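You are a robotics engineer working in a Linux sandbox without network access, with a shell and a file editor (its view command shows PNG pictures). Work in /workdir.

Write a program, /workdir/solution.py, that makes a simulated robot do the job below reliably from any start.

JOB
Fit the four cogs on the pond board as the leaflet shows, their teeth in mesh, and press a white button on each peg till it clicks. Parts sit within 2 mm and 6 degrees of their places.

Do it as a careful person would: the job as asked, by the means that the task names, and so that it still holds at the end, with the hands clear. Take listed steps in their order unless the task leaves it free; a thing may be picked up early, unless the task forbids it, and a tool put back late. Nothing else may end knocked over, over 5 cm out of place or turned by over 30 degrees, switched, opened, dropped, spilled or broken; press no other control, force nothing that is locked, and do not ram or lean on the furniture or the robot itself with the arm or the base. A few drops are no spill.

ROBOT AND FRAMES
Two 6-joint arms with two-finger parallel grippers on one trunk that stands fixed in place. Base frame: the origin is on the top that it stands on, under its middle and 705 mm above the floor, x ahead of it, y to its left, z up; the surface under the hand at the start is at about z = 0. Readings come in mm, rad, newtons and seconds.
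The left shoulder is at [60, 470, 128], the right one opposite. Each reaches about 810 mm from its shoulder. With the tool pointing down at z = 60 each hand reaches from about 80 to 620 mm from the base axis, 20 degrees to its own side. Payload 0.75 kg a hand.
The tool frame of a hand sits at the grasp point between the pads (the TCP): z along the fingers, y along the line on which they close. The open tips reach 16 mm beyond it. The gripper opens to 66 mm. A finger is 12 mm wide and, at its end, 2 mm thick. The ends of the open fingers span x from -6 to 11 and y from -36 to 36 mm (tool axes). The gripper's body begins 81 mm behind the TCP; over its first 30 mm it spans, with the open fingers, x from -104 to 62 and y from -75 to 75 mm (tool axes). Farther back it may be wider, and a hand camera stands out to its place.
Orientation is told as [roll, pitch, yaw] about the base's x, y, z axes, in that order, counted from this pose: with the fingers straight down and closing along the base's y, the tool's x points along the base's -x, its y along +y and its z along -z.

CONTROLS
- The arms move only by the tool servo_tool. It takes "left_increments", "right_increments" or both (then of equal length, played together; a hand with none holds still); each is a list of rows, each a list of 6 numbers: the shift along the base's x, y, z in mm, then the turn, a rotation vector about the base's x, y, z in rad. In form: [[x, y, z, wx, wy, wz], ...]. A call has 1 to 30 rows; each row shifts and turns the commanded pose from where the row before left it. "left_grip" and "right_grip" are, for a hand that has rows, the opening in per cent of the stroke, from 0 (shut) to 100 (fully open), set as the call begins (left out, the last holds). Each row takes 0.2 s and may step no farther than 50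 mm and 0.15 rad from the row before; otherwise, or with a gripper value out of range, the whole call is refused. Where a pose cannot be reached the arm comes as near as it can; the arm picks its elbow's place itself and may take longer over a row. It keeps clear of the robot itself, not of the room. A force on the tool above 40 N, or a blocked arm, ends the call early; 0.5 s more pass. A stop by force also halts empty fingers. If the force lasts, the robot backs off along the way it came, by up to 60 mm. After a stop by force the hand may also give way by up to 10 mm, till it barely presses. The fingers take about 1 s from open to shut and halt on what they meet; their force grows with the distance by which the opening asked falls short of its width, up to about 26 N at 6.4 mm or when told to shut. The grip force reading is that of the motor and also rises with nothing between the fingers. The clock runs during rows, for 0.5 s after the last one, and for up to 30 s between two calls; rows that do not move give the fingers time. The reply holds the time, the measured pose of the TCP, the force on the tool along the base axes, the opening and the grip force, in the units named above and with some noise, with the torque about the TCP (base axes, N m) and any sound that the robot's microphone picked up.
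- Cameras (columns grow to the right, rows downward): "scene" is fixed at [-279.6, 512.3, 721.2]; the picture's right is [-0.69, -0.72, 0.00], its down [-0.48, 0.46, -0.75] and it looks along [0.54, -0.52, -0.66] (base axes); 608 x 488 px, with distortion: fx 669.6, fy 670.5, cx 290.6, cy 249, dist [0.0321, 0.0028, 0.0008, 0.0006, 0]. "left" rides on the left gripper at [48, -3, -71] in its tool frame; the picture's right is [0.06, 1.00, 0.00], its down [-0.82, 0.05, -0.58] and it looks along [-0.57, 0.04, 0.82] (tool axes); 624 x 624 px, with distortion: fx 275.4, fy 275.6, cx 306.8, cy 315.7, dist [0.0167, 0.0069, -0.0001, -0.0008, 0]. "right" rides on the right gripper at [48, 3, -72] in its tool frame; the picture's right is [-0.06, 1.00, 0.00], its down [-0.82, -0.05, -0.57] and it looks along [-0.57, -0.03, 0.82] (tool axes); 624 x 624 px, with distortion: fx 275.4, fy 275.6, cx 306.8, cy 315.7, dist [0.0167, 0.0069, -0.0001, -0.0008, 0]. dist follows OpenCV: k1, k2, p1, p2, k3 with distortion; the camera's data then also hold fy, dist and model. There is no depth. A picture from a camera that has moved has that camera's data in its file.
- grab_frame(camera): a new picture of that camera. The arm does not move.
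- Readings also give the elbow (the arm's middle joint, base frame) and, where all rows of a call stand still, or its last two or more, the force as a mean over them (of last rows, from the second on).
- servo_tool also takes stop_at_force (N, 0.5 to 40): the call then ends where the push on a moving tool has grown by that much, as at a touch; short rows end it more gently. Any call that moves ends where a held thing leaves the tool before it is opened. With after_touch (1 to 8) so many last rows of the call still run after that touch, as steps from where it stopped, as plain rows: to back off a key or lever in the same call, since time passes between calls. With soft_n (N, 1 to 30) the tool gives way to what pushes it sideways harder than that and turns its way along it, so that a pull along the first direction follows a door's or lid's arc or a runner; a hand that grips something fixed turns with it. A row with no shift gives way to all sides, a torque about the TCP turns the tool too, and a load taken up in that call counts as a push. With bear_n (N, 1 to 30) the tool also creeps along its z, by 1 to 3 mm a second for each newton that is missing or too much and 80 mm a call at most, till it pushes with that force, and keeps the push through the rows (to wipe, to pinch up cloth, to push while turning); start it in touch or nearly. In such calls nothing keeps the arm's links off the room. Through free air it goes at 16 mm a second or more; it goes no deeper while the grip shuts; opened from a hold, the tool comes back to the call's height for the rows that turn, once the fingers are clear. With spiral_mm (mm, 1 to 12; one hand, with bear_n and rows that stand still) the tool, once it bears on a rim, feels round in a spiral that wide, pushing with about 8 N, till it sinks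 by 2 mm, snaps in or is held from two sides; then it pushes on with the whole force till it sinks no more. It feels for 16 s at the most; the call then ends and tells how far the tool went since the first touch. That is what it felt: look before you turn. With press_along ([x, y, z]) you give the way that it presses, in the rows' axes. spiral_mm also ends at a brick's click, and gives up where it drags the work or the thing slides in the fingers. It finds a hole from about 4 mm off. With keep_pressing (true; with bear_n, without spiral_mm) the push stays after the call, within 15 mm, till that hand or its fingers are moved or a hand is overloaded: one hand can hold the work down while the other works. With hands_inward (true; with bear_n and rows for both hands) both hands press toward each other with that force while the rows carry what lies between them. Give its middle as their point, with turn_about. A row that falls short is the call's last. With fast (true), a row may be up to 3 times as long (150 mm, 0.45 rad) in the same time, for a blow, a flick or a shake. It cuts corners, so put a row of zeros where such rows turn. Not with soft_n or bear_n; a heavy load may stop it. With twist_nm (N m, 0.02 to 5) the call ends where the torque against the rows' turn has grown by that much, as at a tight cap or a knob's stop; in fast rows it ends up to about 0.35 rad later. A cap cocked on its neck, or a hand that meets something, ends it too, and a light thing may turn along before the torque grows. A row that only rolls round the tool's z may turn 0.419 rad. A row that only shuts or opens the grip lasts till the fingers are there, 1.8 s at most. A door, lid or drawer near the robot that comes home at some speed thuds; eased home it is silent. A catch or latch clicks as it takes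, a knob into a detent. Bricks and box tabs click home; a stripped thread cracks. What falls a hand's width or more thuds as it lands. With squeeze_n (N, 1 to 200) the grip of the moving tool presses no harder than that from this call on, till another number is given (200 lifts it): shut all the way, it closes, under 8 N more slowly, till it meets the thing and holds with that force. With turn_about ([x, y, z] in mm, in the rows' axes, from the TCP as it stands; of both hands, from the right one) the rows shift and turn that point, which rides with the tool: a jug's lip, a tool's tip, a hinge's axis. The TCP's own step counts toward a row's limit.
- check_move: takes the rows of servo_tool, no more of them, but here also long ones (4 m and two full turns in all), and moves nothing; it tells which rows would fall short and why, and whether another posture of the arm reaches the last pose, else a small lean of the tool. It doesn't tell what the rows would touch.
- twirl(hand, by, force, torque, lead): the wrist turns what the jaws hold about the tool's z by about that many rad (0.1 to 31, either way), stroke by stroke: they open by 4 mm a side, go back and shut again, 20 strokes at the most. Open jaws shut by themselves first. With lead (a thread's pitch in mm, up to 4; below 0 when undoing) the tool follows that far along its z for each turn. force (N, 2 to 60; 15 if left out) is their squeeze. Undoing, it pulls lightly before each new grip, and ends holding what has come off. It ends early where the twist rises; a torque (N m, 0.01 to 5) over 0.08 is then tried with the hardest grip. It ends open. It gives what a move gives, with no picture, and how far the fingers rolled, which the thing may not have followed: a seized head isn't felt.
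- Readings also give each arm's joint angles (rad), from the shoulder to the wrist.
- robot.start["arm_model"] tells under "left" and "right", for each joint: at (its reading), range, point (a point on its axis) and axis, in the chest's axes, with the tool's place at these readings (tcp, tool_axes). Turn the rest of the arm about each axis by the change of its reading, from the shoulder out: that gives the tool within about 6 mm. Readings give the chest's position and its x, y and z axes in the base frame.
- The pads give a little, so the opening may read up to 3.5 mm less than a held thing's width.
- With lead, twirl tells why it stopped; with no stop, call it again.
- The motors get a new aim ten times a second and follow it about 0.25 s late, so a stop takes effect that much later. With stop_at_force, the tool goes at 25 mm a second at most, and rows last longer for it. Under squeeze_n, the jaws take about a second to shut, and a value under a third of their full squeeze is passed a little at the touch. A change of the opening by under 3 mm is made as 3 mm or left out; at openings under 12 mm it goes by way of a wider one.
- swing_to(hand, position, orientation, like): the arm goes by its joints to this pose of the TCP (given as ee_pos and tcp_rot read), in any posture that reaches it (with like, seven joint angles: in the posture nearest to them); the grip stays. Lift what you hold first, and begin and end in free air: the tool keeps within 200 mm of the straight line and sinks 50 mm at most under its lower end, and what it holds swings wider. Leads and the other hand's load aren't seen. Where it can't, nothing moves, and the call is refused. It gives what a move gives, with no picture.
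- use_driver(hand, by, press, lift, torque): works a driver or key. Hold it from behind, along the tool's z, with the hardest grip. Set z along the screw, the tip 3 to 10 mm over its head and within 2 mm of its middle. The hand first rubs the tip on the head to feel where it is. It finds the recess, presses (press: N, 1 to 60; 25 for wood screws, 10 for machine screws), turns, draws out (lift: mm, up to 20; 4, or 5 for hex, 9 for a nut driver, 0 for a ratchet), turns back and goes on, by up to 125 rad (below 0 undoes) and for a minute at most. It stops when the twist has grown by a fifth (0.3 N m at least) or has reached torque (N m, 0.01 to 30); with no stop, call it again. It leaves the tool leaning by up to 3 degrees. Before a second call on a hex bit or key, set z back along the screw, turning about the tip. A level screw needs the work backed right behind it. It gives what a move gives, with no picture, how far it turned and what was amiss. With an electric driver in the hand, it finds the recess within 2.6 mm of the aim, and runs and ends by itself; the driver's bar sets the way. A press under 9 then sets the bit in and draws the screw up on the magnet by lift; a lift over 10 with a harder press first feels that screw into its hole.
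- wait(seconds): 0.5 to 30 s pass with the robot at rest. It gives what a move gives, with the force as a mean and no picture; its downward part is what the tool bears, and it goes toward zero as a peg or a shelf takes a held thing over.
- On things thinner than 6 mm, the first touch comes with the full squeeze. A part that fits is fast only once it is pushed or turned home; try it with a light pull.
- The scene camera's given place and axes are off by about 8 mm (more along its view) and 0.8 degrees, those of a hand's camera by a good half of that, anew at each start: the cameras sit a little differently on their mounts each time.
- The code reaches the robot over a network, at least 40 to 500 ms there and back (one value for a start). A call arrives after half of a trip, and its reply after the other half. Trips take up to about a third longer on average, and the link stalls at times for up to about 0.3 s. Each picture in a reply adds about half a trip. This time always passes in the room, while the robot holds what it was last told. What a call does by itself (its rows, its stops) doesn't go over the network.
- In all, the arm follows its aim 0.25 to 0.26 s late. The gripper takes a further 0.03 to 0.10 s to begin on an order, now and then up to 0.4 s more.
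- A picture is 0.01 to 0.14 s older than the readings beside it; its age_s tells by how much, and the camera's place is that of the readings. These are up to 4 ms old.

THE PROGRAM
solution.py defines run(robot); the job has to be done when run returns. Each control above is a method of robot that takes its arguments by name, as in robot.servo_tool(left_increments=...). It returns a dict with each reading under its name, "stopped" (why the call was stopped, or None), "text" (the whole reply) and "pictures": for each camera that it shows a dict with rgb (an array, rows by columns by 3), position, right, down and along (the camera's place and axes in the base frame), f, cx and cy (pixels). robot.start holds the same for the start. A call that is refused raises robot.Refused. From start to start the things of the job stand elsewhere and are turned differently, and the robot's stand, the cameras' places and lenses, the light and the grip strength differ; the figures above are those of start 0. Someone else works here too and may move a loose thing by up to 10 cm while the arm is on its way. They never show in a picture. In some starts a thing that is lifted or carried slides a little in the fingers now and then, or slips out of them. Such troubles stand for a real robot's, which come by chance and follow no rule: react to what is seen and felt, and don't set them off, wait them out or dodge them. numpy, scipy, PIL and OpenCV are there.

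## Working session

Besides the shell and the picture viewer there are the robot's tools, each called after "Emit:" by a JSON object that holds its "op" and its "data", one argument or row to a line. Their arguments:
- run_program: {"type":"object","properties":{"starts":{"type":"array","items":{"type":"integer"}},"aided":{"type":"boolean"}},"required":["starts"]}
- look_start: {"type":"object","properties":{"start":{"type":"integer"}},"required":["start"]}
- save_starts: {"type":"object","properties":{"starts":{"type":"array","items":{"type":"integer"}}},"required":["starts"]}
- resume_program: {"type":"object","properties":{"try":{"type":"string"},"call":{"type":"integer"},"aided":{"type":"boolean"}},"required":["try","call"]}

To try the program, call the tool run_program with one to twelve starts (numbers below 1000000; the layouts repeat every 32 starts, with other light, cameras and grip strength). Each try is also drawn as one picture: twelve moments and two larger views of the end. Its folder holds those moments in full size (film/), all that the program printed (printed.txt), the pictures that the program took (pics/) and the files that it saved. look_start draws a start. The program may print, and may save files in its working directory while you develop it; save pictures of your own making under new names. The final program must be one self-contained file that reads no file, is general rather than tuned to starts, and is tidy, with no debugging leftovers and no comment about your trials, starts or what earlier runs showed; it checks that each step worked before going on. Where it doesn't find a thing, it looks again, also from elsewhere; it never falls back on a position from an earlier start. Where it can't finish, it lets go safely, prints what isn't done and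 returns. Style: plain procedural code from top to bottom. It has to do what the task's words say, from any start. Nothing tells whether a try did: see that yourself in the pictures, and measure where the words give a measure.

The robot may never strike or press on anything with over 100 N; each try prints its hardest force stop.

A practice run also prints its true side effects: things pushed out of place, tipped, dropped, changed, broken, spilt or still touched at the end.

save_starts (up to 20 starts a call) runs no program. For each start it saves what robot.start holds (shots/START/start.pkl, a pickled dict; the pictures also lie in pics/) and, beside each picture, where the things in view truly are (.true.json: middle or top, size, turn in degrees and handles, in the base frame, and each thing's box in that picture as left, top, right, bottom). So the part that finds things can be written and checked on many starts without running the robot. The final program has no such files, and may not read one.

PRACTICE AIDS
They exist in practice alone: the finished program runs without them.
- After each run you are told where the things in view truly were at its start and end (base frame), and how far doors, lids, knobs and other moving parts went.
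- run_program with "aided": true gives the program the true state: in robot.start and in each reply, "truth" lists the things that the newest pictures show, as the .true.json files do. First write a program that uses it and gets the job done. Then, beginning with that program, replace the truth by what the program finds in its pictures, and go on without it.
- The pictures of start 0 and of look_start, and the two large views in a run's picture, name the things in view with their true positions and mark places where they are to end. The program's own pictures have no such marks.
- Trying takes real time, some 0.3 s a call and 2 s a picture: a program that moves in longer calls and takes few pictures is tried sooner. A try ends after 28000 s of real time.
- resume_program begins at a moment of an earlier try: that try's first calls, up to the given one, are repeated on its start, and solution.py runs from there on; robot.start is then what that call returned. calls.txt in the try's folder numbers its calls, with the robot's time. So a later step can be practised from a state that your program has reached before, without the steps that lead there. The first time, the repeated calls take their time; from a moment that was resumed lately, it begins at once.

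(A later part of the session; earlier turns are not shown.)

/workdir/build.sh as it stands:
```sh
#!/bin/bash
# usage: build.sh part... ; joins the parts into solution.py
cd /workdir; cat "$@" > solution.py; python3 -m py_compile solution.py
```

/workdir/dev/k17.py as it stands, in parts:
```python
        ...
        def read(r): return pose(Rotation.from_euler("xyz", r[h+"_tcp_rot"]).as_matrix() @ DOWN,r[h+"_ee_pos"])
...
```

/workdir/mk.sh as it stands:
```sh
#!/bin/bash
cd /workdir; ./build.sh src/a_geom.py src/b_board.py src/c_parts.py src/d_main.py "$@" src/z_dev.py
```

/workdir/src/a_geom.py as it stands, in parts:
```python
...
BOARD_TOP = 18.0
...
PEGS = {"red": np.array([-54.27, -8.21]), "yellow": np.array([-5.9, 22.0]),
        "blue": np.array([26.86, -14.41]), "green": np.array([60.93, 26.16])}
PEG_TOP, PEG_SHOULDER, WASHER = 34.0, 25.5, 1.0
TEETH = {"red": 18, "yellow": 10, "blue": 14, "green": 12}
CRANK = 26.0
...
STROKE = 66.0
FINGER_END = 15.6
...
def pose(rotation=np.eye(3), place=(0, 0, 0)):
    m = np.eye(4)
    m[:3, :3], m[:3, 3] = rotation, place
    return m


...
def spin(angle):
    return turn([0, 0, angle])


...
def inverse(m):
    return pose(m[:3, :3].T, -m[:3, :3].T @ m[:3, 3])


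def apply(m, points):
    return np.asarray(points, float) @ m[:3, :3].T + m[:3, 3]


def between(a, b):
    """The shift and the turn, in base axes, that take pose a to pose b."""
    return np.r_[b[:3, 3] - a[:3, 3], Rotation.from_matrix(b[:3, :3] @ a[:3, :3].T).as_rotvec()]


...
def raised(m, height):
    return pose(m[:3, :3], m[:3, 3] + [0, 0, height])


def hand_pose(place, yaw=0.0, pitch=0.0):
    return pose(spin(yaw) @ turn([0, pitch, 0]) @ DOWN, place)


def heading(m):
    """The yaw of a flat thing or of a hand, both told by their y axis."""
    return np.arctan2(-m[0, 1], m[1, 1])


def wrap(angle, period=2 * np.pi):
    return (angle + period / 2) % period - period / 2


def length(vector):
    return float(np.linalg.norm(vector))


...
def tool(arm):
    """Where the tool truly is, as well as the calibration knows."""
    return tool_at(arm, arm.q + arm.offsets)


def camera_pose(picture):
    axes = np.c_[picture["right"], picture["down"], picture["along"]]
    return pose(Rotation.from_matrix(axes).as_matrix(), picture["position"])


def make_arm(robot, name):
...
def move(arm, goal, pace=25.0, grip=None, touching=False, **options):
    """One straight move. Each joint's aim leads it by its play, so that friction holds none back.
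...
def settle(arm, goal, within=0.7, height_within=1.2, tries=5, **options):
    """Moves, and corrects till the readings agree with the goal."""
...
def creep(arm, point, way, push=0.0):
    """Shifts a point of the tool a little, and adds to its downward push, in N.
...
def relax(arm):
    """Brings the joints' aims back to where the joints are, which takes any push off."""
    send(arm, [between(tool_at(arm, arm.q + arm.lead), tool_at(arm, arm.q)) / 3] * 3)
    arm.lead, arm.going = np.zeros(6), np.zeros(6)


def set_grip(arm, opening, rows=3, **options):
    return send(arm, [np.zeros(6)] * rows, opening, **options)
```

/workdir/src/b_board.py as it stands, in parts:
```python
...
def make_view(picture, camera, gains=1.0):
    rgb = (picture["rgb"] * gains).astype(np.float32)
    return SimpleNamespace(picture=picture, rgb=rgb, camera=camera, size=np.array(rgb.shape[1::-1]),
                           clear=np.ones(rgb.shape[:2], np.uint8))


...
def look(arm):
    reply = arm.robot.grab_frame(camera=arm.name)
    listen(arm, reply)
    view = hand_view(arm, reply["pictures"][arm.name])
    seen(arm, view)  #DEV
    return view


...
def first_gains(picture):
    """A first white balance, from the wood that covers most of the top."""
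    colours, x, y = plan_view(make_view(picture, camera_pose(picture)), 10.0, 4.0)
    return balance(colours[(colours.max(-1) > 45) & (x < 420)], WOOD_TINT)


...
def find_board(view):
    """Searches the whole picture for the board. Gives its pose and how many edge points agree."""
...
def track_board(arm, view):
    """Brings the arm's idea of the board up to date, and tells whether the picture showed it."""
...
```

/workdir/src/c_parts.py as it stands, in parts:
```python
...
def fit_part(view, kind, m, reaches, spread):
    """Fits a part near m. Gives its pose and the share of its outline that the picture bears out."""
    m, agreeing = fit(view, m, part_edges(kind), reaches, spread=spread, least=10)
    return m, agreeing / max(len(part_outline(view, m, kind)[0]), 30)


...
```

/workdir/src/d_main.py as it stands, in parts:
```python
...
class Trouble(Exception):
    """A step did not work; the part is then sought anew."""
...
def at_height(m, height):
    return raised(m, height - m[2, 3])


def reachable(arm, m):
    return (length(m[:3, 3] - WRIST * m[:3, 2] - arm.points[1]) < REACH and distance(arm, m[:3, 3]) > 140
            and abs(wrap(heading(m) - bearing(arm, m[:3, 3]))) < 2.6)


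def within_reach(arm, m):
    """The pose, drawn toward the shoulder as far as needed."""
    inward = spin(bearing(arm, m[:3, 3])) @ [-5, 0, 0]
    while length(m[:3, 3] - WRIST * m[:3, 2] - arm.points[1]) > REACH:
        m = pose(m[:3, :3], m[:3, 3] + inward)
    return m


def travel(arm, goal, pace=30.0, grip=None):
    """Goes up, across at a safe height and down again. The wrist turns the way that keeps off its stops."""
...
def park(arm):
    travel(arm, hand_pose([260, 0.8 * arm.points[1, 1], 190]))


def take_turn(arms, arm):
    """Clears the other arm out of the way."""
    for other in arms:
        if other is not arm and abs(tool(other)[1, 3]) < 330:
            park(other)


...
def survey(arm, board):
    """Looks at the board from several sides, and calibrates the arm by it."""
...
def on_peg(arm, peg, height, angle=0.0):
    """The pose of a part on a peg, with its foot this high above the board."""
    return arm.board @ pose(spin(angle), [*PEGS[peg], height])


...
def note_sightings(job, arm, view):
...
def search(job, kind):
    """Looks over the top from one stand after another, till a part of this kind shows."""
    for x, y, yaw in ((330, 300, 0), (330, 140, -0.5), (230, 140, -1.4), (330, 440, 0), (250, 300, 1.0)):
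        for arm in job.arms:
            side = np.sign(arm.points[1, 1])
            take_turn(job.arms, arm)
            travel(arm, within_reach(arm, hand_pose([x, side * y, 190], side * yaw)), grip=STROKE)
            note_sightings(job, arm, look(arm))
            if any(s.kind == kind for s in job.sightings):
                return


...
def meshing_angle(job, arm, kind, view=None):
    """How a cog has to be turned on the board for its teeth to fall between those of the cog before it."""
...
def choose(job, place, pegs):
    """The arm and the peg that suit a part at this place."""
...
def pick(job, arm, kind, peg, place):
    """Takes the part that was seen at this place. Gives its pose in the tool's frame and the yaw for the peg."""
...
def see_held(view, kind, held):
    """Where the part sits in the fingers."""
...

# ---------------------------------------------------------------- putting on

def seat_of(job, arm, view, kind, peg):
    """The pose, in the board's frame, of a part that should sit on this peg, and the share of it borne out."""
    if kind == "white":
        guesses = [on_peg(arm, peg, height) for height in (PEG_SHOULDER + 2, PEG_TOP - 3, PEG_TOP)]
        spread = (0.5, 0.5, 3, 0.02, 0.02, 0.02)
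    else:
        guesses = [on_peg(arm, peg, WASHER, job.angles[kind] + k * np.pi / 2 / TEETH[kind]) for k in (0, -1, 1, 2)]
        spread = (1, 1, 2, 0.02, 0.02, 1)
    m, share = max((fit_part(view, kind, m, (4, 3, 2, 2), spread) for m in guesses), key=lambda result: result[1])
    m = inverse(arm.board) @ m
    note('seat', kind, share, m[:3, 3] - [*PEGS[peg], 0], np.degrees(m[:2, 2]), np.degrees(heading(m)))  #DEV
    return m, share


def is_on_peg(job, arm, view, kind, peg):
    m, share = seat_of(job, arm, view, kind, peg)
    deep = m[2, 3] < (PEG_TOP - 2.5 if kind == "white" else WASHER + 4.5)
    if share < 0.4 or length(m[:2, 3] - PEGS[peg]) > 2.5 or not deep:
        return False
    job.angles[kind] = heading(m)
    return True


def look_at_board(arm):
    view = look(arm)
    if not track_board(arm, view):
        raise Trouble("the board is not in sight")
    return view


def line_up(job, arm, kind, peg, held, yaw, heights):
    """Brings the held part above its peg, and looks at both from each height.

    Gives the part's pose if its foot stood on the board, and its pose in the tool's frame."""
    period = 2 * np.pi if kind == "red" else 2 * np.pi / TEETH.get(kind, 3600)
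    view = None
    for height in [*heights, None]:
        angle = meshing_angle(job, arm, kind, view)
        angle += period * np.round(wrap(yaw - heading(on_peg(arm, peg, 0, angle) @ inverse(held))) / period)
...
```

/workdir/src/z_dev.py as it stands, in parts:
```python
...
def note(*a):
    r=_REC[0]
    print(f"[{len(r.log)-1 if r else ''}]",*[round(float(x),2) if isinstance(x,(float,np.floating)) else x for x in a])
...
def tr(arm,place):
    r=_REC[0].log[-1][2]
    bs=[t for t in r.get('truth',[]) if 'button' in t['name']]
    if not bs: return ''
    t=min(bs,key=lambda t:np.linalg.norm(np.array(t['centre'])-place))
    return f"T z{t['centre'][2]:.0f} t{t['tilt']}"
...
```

View /workdir/runs/013_start1/film.png

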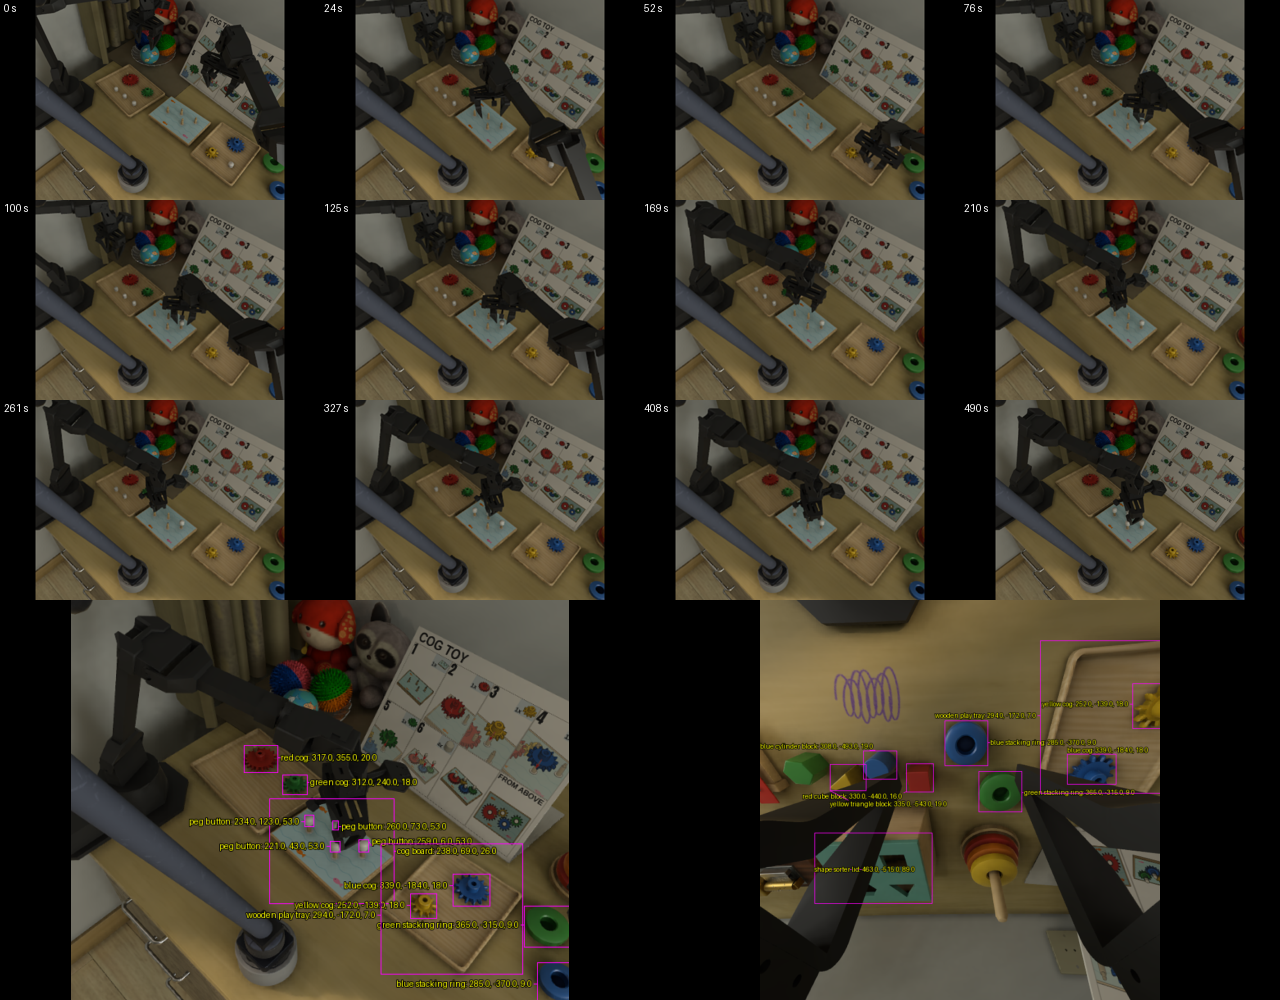

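```bash
cd /workdir && cp src/d_main.py dev/d_main_old.py && python3 - <<'E'
p='src/d_main.py'; s=open(p).read()
a=s.index("# ---------------------------------------------------------------- putting on")
s=s[:a]+'''# ---------------------------------------------------------------- putting on

def look_at_board(job, arm):
    """Takes a picture and follows the board in it. A large shift is passed on to the other arm."""
    view, before = look(arm), arm.board
    if not track_board(arm, view):
        raise Trouble("the board is not in sight")
    if length(between(before, arm.board)[:2]) > 12:
        for other in job.arms:
            if other is not arm:
                other.board = at_height(arm.board, BOARD_TOP)
    return view


def seat_of(job, arm, view, kind, peg):
    """The pose, in the board's frame, of a part that should sit on this peg, and the share of it borne out."""
    if kind == "white":
        guesses, spread = [on_peg(arm, peg, BUTTON_SEAT)], (1, 1, 5, 0.01, 0.01, 0.01)
    else:
        guesses = [on_peg(arm, peg, WASHER, job.angles[kind] + k * np.pi / 2 / TEETH[kind]) for k in (0, -1, 1, 2)]
        spread = (1, 1, 2, 0.02, 0.02, 1)
    m, share = max((fit_part(view, kind, m, (4, 3, 2, 2), spread) for m in guesses), key=lambda result: result[1])
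    m = inverse(arm.board) @ m
    note('seat', kind, share, m[:3, 3] - [*PEGS[peg], 0], np.degrees(m[:2, 2]), np.degrees(heading(m)))  #DEV
    return m, share


def is_on_peg(job, arm, view, kind, peg):
    m, share = seat_of(job, arm, view, kind, peg)
    if share < 0.4 or length(m[:2, 3] - PEGS[peg]) > 2.5 or m[2, 3] > (BUTTON_SEAT if kind == "white" else WASHER) + 3:
        return False
    job.angles[kind] = heading(m)
    return True


def line_up(job, arm, kind, peg, held, yaw, height):
    """Brings the held part this high above the board over its peg, till a look shows that it is there.

    Gives the part's pose if its foot stood on the board, and its pose in the tool's frame."""
    period = 2 * np.pi if kind == "red" else 2 * np.pi / TEETH.get(kind, 3600)
    view = None
    for _ in range(5):
        angle = meshing_angle(job, arm, kind, view)
        angle += period * np.round(wrap(yaw - heading(on_peg(arm, peg, 0, angle) @ inverse(held))) / period)
        job.angles[kind], seat = angle, on_peg(arm, peg, 0, angle)
        goal = raised(seat, height) @ inverse(held)
        if view is not None and length(between(tool(arm), goal)[:2]) < 7:
            return seat, held
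        if not reachable(arm, goal):
            break
        travel(arm, goal, pace=20 if view is not None or height > PEG_TOP + 10 else 6)
        view = look_at_board(job, arm)
        held = see_held(view, kind, held)
    raise Trouble("it cannot be brought over its peg")


def lower(arm, seat, held, height, jiggle=(0, 0, 0)):
    """Lowers the held part's foot to this height above the board. Gives the height that it got to."""
    goal = raised(seat, height) @ pose(spin(jiggle[2]), [*jiggle[:2], 0]) @ inverse(held)
    if move(arm, goal, 4, touching=True)["stopped"]:
        raise Trouble("it was stopped on its way down")
    miss = between(goal, tool(arm))  #DEV
    note('lag', height, miss[:3], np.degrees(miss[3:]), arm.reply[arm.name + '_ft_force'])  #DEV
    return (tool(arm) @ held)[2, 3] - seat[2, 3]


def put_cog(job, arm, kind, seat, held):
    """Lowers a cog past the peg's tip, its shoulder and the other cog's teeth, and jiggles it where it catches."""
    settle(arm, raised(seat, PEG_TOP + 3) @ inverse(held), 0.9, 2)
    jiggles = [(0, 0, 0), (0, 0, 0), (1.5, 0, 0.07), (-1.5, 0, -0.07), (0, 1.5, 0.14), (0, -1.5, -0.14)]
    for height, past in ((PEG_TOP - 8, PEG_TOP - 3.5), (PEG_SHOULDER - 11, PEG_SHOULDER - 4), (WASHER - 2, WASHER + 4)):
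        if not any(lower(arm, seat, held, height, jiggle) < past for jiggle in jiggles):
            return False
    view = look_at_board(job, arm)
    gap = (view.tool @ see_held(view, kind, held))[:3, 3] - on_peg(arm, kind, WASHER)[:3, 3]
    note('cog gap', gap)  #DEV
    return length(gap[:2]) < 3 and gap[2] < 4


def put_button(job, arm, peg, held):
    """Steers a button over the peg's tip by the camera, with a push too light to tip it in the fingers."""
    foot, behind, waits = held[:3, 3], 0.0, 0
    for _ in range(24):
        view = look_at_board(job, arm)
        held = see_held(view, "white", held)
        tip = on_peg(arm, peg, PEG_TOP)[:3, 3]
        if apply(view.tool, foot)[2] > tip[2] + 2:
            foot = held[:3, 3]
        gap = apply(view.tool, held[:3, 3]) - tip
        off, height = length(gap[:2]), max(gap[2], apply(view.tool, foot)[2] - tip[2])
        note('gap', spin(-heading(view.tool)) @ gap, height, 'behind', behind, tr(arm, tip))  #DEV
        waits += behind > 2
        if off > 8 or waits > 4:
            break
        if arm.clicked or (height < -4 and off < 2) or (behind > 2 and height < -1.2 and off < 1):
            return True
        sink = 0 if behind > 2 or (off > 0.6 and -1.5 < height < 3.5) else float(np.clip(height - 2, 1.2, 3))
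        before = apply(tool(arm), foot)[2]
        creep(arm, foot, np.r_[-gap[:2] * (off > 0.3), -sink])
        behind = max(behind + sink + apply(tool(arm), foot)[2] - before, 0) if height < 1.5 else 0
    return False


def release(arm):
    """Takes the push off, opens the fingers and lifts them clear."""
    relax(arm)
    set_grip(arm, 34)
    arm.taken_at = None
    move(arm, raised(tool(arm), 35), 12)
    set_grip(arm, STROKE)


def fit_part_on_peg(job, kind, pegs):
    """Takes a part of this kind and puts it on one of these pegs. Gives the peg."""
    if not any(s.kind == kind for s in job.sightings):
        search(job, kind)
    sightings = [s for s in job.sightings if s.kind == kind]
    if not sightings:
        raise Trouble("it was not found")
    sighting = max(sightings, key=lambda s: s.score)
    job.sightings = [s for s in job.sightings if s is not sighting]
    arm, peg = choose(job, sighting.place, pegs)
    note('=====', kind, arm.name, peg, sighting.score, sighting.place)  #DEV
    take_turn(job, arm)
    arm.clicked = False
    held, yaw = pick(job, arm, kind, peg, sighting.place)
    seat, held = line_up(job, arm, kind, peg, held, yaw, PEG_TOP + 22)
    for _ in range(3 if kind == "white" else 5):
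        seat, held = line_up(job, arm, kind, peg, held, yaw, PEG_TOP + 6)
        if put_button(job, arm, peg, held) if kind == "white" else put_cog(job, arm, kind, seat, held):
            break
        note('RETRY')  #DEV
        relax(arm)
        move(arm, at_height(tool(arm) @ held, BOARD_TOP + PEG_TOP + 12) @ inverse(held), 6)
    else:
        raise Trouble("it does not go onto its peg")
    release(arm)
    for _ in range(2):
        if is_on_peg(job, arm, look_at_board(job, arm), kind, peg):
            return peg
        travel(arm, within_reach(arm, raised(tool(arm), 25)))
    raise Trouble("it does not sit on its peg")


# ---------------------------------------------------------------- pressing

def press(job, arm, peg, slant):
    """Presses on a button's top with the shut fingers' ends till it clicks.

    It clicks only while it stands straight, so the fingers keep their place, and rock it if that is not enough."""
    tips = np.array([min(5 + 14 * length(slant[:2, 2]), 9.5), 0, FINGER_END])
    for _ in range(4):
        top = on_peg(arm, peg, BUTTON_TOP)[:3, 3]
        travel(arm, pose(slant, top + [0, 0, 16] - slant @ tips), grip=0)
        set_grip(arm, 0)
        move(arm, pose(slant, top + [0, 0, 6] - slant @ tips), 5)
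        look_at_board(job, arm)
        top, behind = on_peg(arm, peg, BUTTON_TOP)[:3, 3], 0.0
        if length((apply(tool(arm), tips) - top)[:2]) < 7:
            break
    else:
        return
    for _ in range(20):
        gap = apply(tool(arm), tips) - top
        note('near', spin(-heading(tool(arm))) @ gap, 'behind', behind)  #DEV
        if behind > 2 or arm.clicked or gap[2] < -4:
            break
        sink = 0 if length(gap[:2]) > 0.6 and 1 < gap[2] < 3.5 else float(np.clip(gap[2] - 2, 1.2, 3))
        creep(arm, tips, np.r_[-gap[:2] * (gap[2] > 1), -sink])
        behind = max(behind + sink + apply(tool(arm), tips)[2] - top[2] - gap[2], 0) if gap[2] < 1.5 else 0
    touch = apply(tool(arm), tips)
    rocking = [radius * spin(angle)[:, 0] for radius in (0.8, 1.5) for angle in np.arange(6) * np.pi / 3]
    for push, aside in [(3.0, np.zeros(3))] * 6 + [(0.8, aside) for aside in rocking]:
        gap = apply(tool(arm), tips) - touch
        note('press', push, spin(-heading(tool(arm))) @ gap, arm.reply[arm.name + '_ft_force'])  #DEV
        if arm.clicked or length(gap) > 3.5 or creep(arm, tips, (aside - gap) * [1, 1, 0], push)["stopped"]:
            break
    relax(arm)
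    move(arm, raised(tool(arm), 25), 12)
    set_grip(arm, STROKE)


def click_home(job, peg):
    """Presses the button on this peg till it has clicked. Tells whether it is still on the peg."""
    arm = job.arm
    slant = tool(arm)[:3, :3]
    for _ in range(6):
        if not arm.clicked:
            press(job, arm, peg, slant)
        if not is_on_peg(job, arm, look_at_board(job, arm), "white", peg) and not arm.clicked:
            raise Trouble("it is no longer on its peg")
        note('PRESSED', arm.clicked)  #DEV
        if arm.clicked:
            return
    raise Trouble("it does not click")


# ---------------------------------------------------------------- the job

def let_go(job):
    """Puts back what the hand still holds, lifts the open hand clear, and notes what it sees from there."""
    arm = job.arm
    if arm.taken_at is not None and arm.width > 10:
        travel(arm, raised(arm.taken_at, 25))
        move(arm, raised(arm.taken_at, 1), 8)
    if arm.width < STROKE - 5:
        release(arm)
    travel(arm, within_reach(arm, hand_pose([*tool(arm)[:2, 3], 150], heading(tool(arm)))))
    note_sightings(job, arm, look(arm))


def persist(job, kind, pegs):
    for _ in range(6):
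        try:
            peg = fit_part_on_peg(job, kind, pegs)
            if kind == "white":
                click_home(job, peg)
            return peg
        except Trouble as trouble:
            print(f"The {kind} part: {trouble}.")
            let_go(job)
    raise Trouble(f"the {kind} part could not be fitted")


def run(robot):
    job = SimpleNamespace(arms=[make_arm(robot, "left"), make_arm(robot, "right")], sightings=[], done=[], angles={})
    picture = robot.start["pictures"]["scene"]
    board, _ = find_board(make_view(picture, camera_pose(picture), first_gains(picture)))
    for arm in job.arms[::-1]:
        take_turn(job, arm)
        for view in survey(arm, board):
            note_sightings(job, arm, view)
        board = arm.board
        travel(arm, hand_pose([320, 0.5 * arm.points[1, 1], 170]))
        note_sightings(job, arm, look(arm))
    note([(s.kind, round(s.score, 2), s.place.round().tolist()) for s in job.sightings])  #DEV
    for kind in PEGS:
        persist(job, kind, [kind])
        job.done.append(kind)
    pegs = list(PEGS)
    while pegs:
        pegs.remove(persist(job, "white", pegs))
    park(job.arm)
'''
s=s.replace('''def take_turn(arms, arm):
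    """Clears the other arm out of the way."""
    for other in arms:''','''def take_turn(job, arm):
    """Clears the other arm out of the way."""
    job.arm = arm
    for other in job.arms:''').replace("take_turn(job.arms, arm)","take_turn(job, arm)")
open(p,'w').write(s)
p='src/a_geom.py'; s=open(p).read()
s=s.replace("""TEETH = {""","""BUTTON_SEAT, BUTTON_TOP = 27.0, 45.7  # of a button that sits loose on its peg
TEETH = {""")
open(p,'w').write(s)
E
cat > dev/sum.py <<'E'
import sys,pickle,re,glob
import numpy as np
for run in sorted(sum([glob.glob('runs/%s*'%a) for a in sys.argv[1:]],[])):
    txt=re.sub(' +',' ',open(run+'/printed.txt').read())
    L=txt.split('\n')
    print('##',run[5:],'snaps',txt.count('heard: snap'),'retries',txt.count('RETRY'),'nopress',txt.count('PRESSED False'),'pitches',[int(float(x)) for x in re.findall(r'plan \[ ?\S+ (\S+)',txt) if float(x)!=0])
    for l in L:
        if l and (not l.startswith('[') or 'STOPPED' in l or ('TEXT' in l and 'snap' not in l)): print('    ',l[:200])
E
./mk.sh
```

```text
(no output)
```

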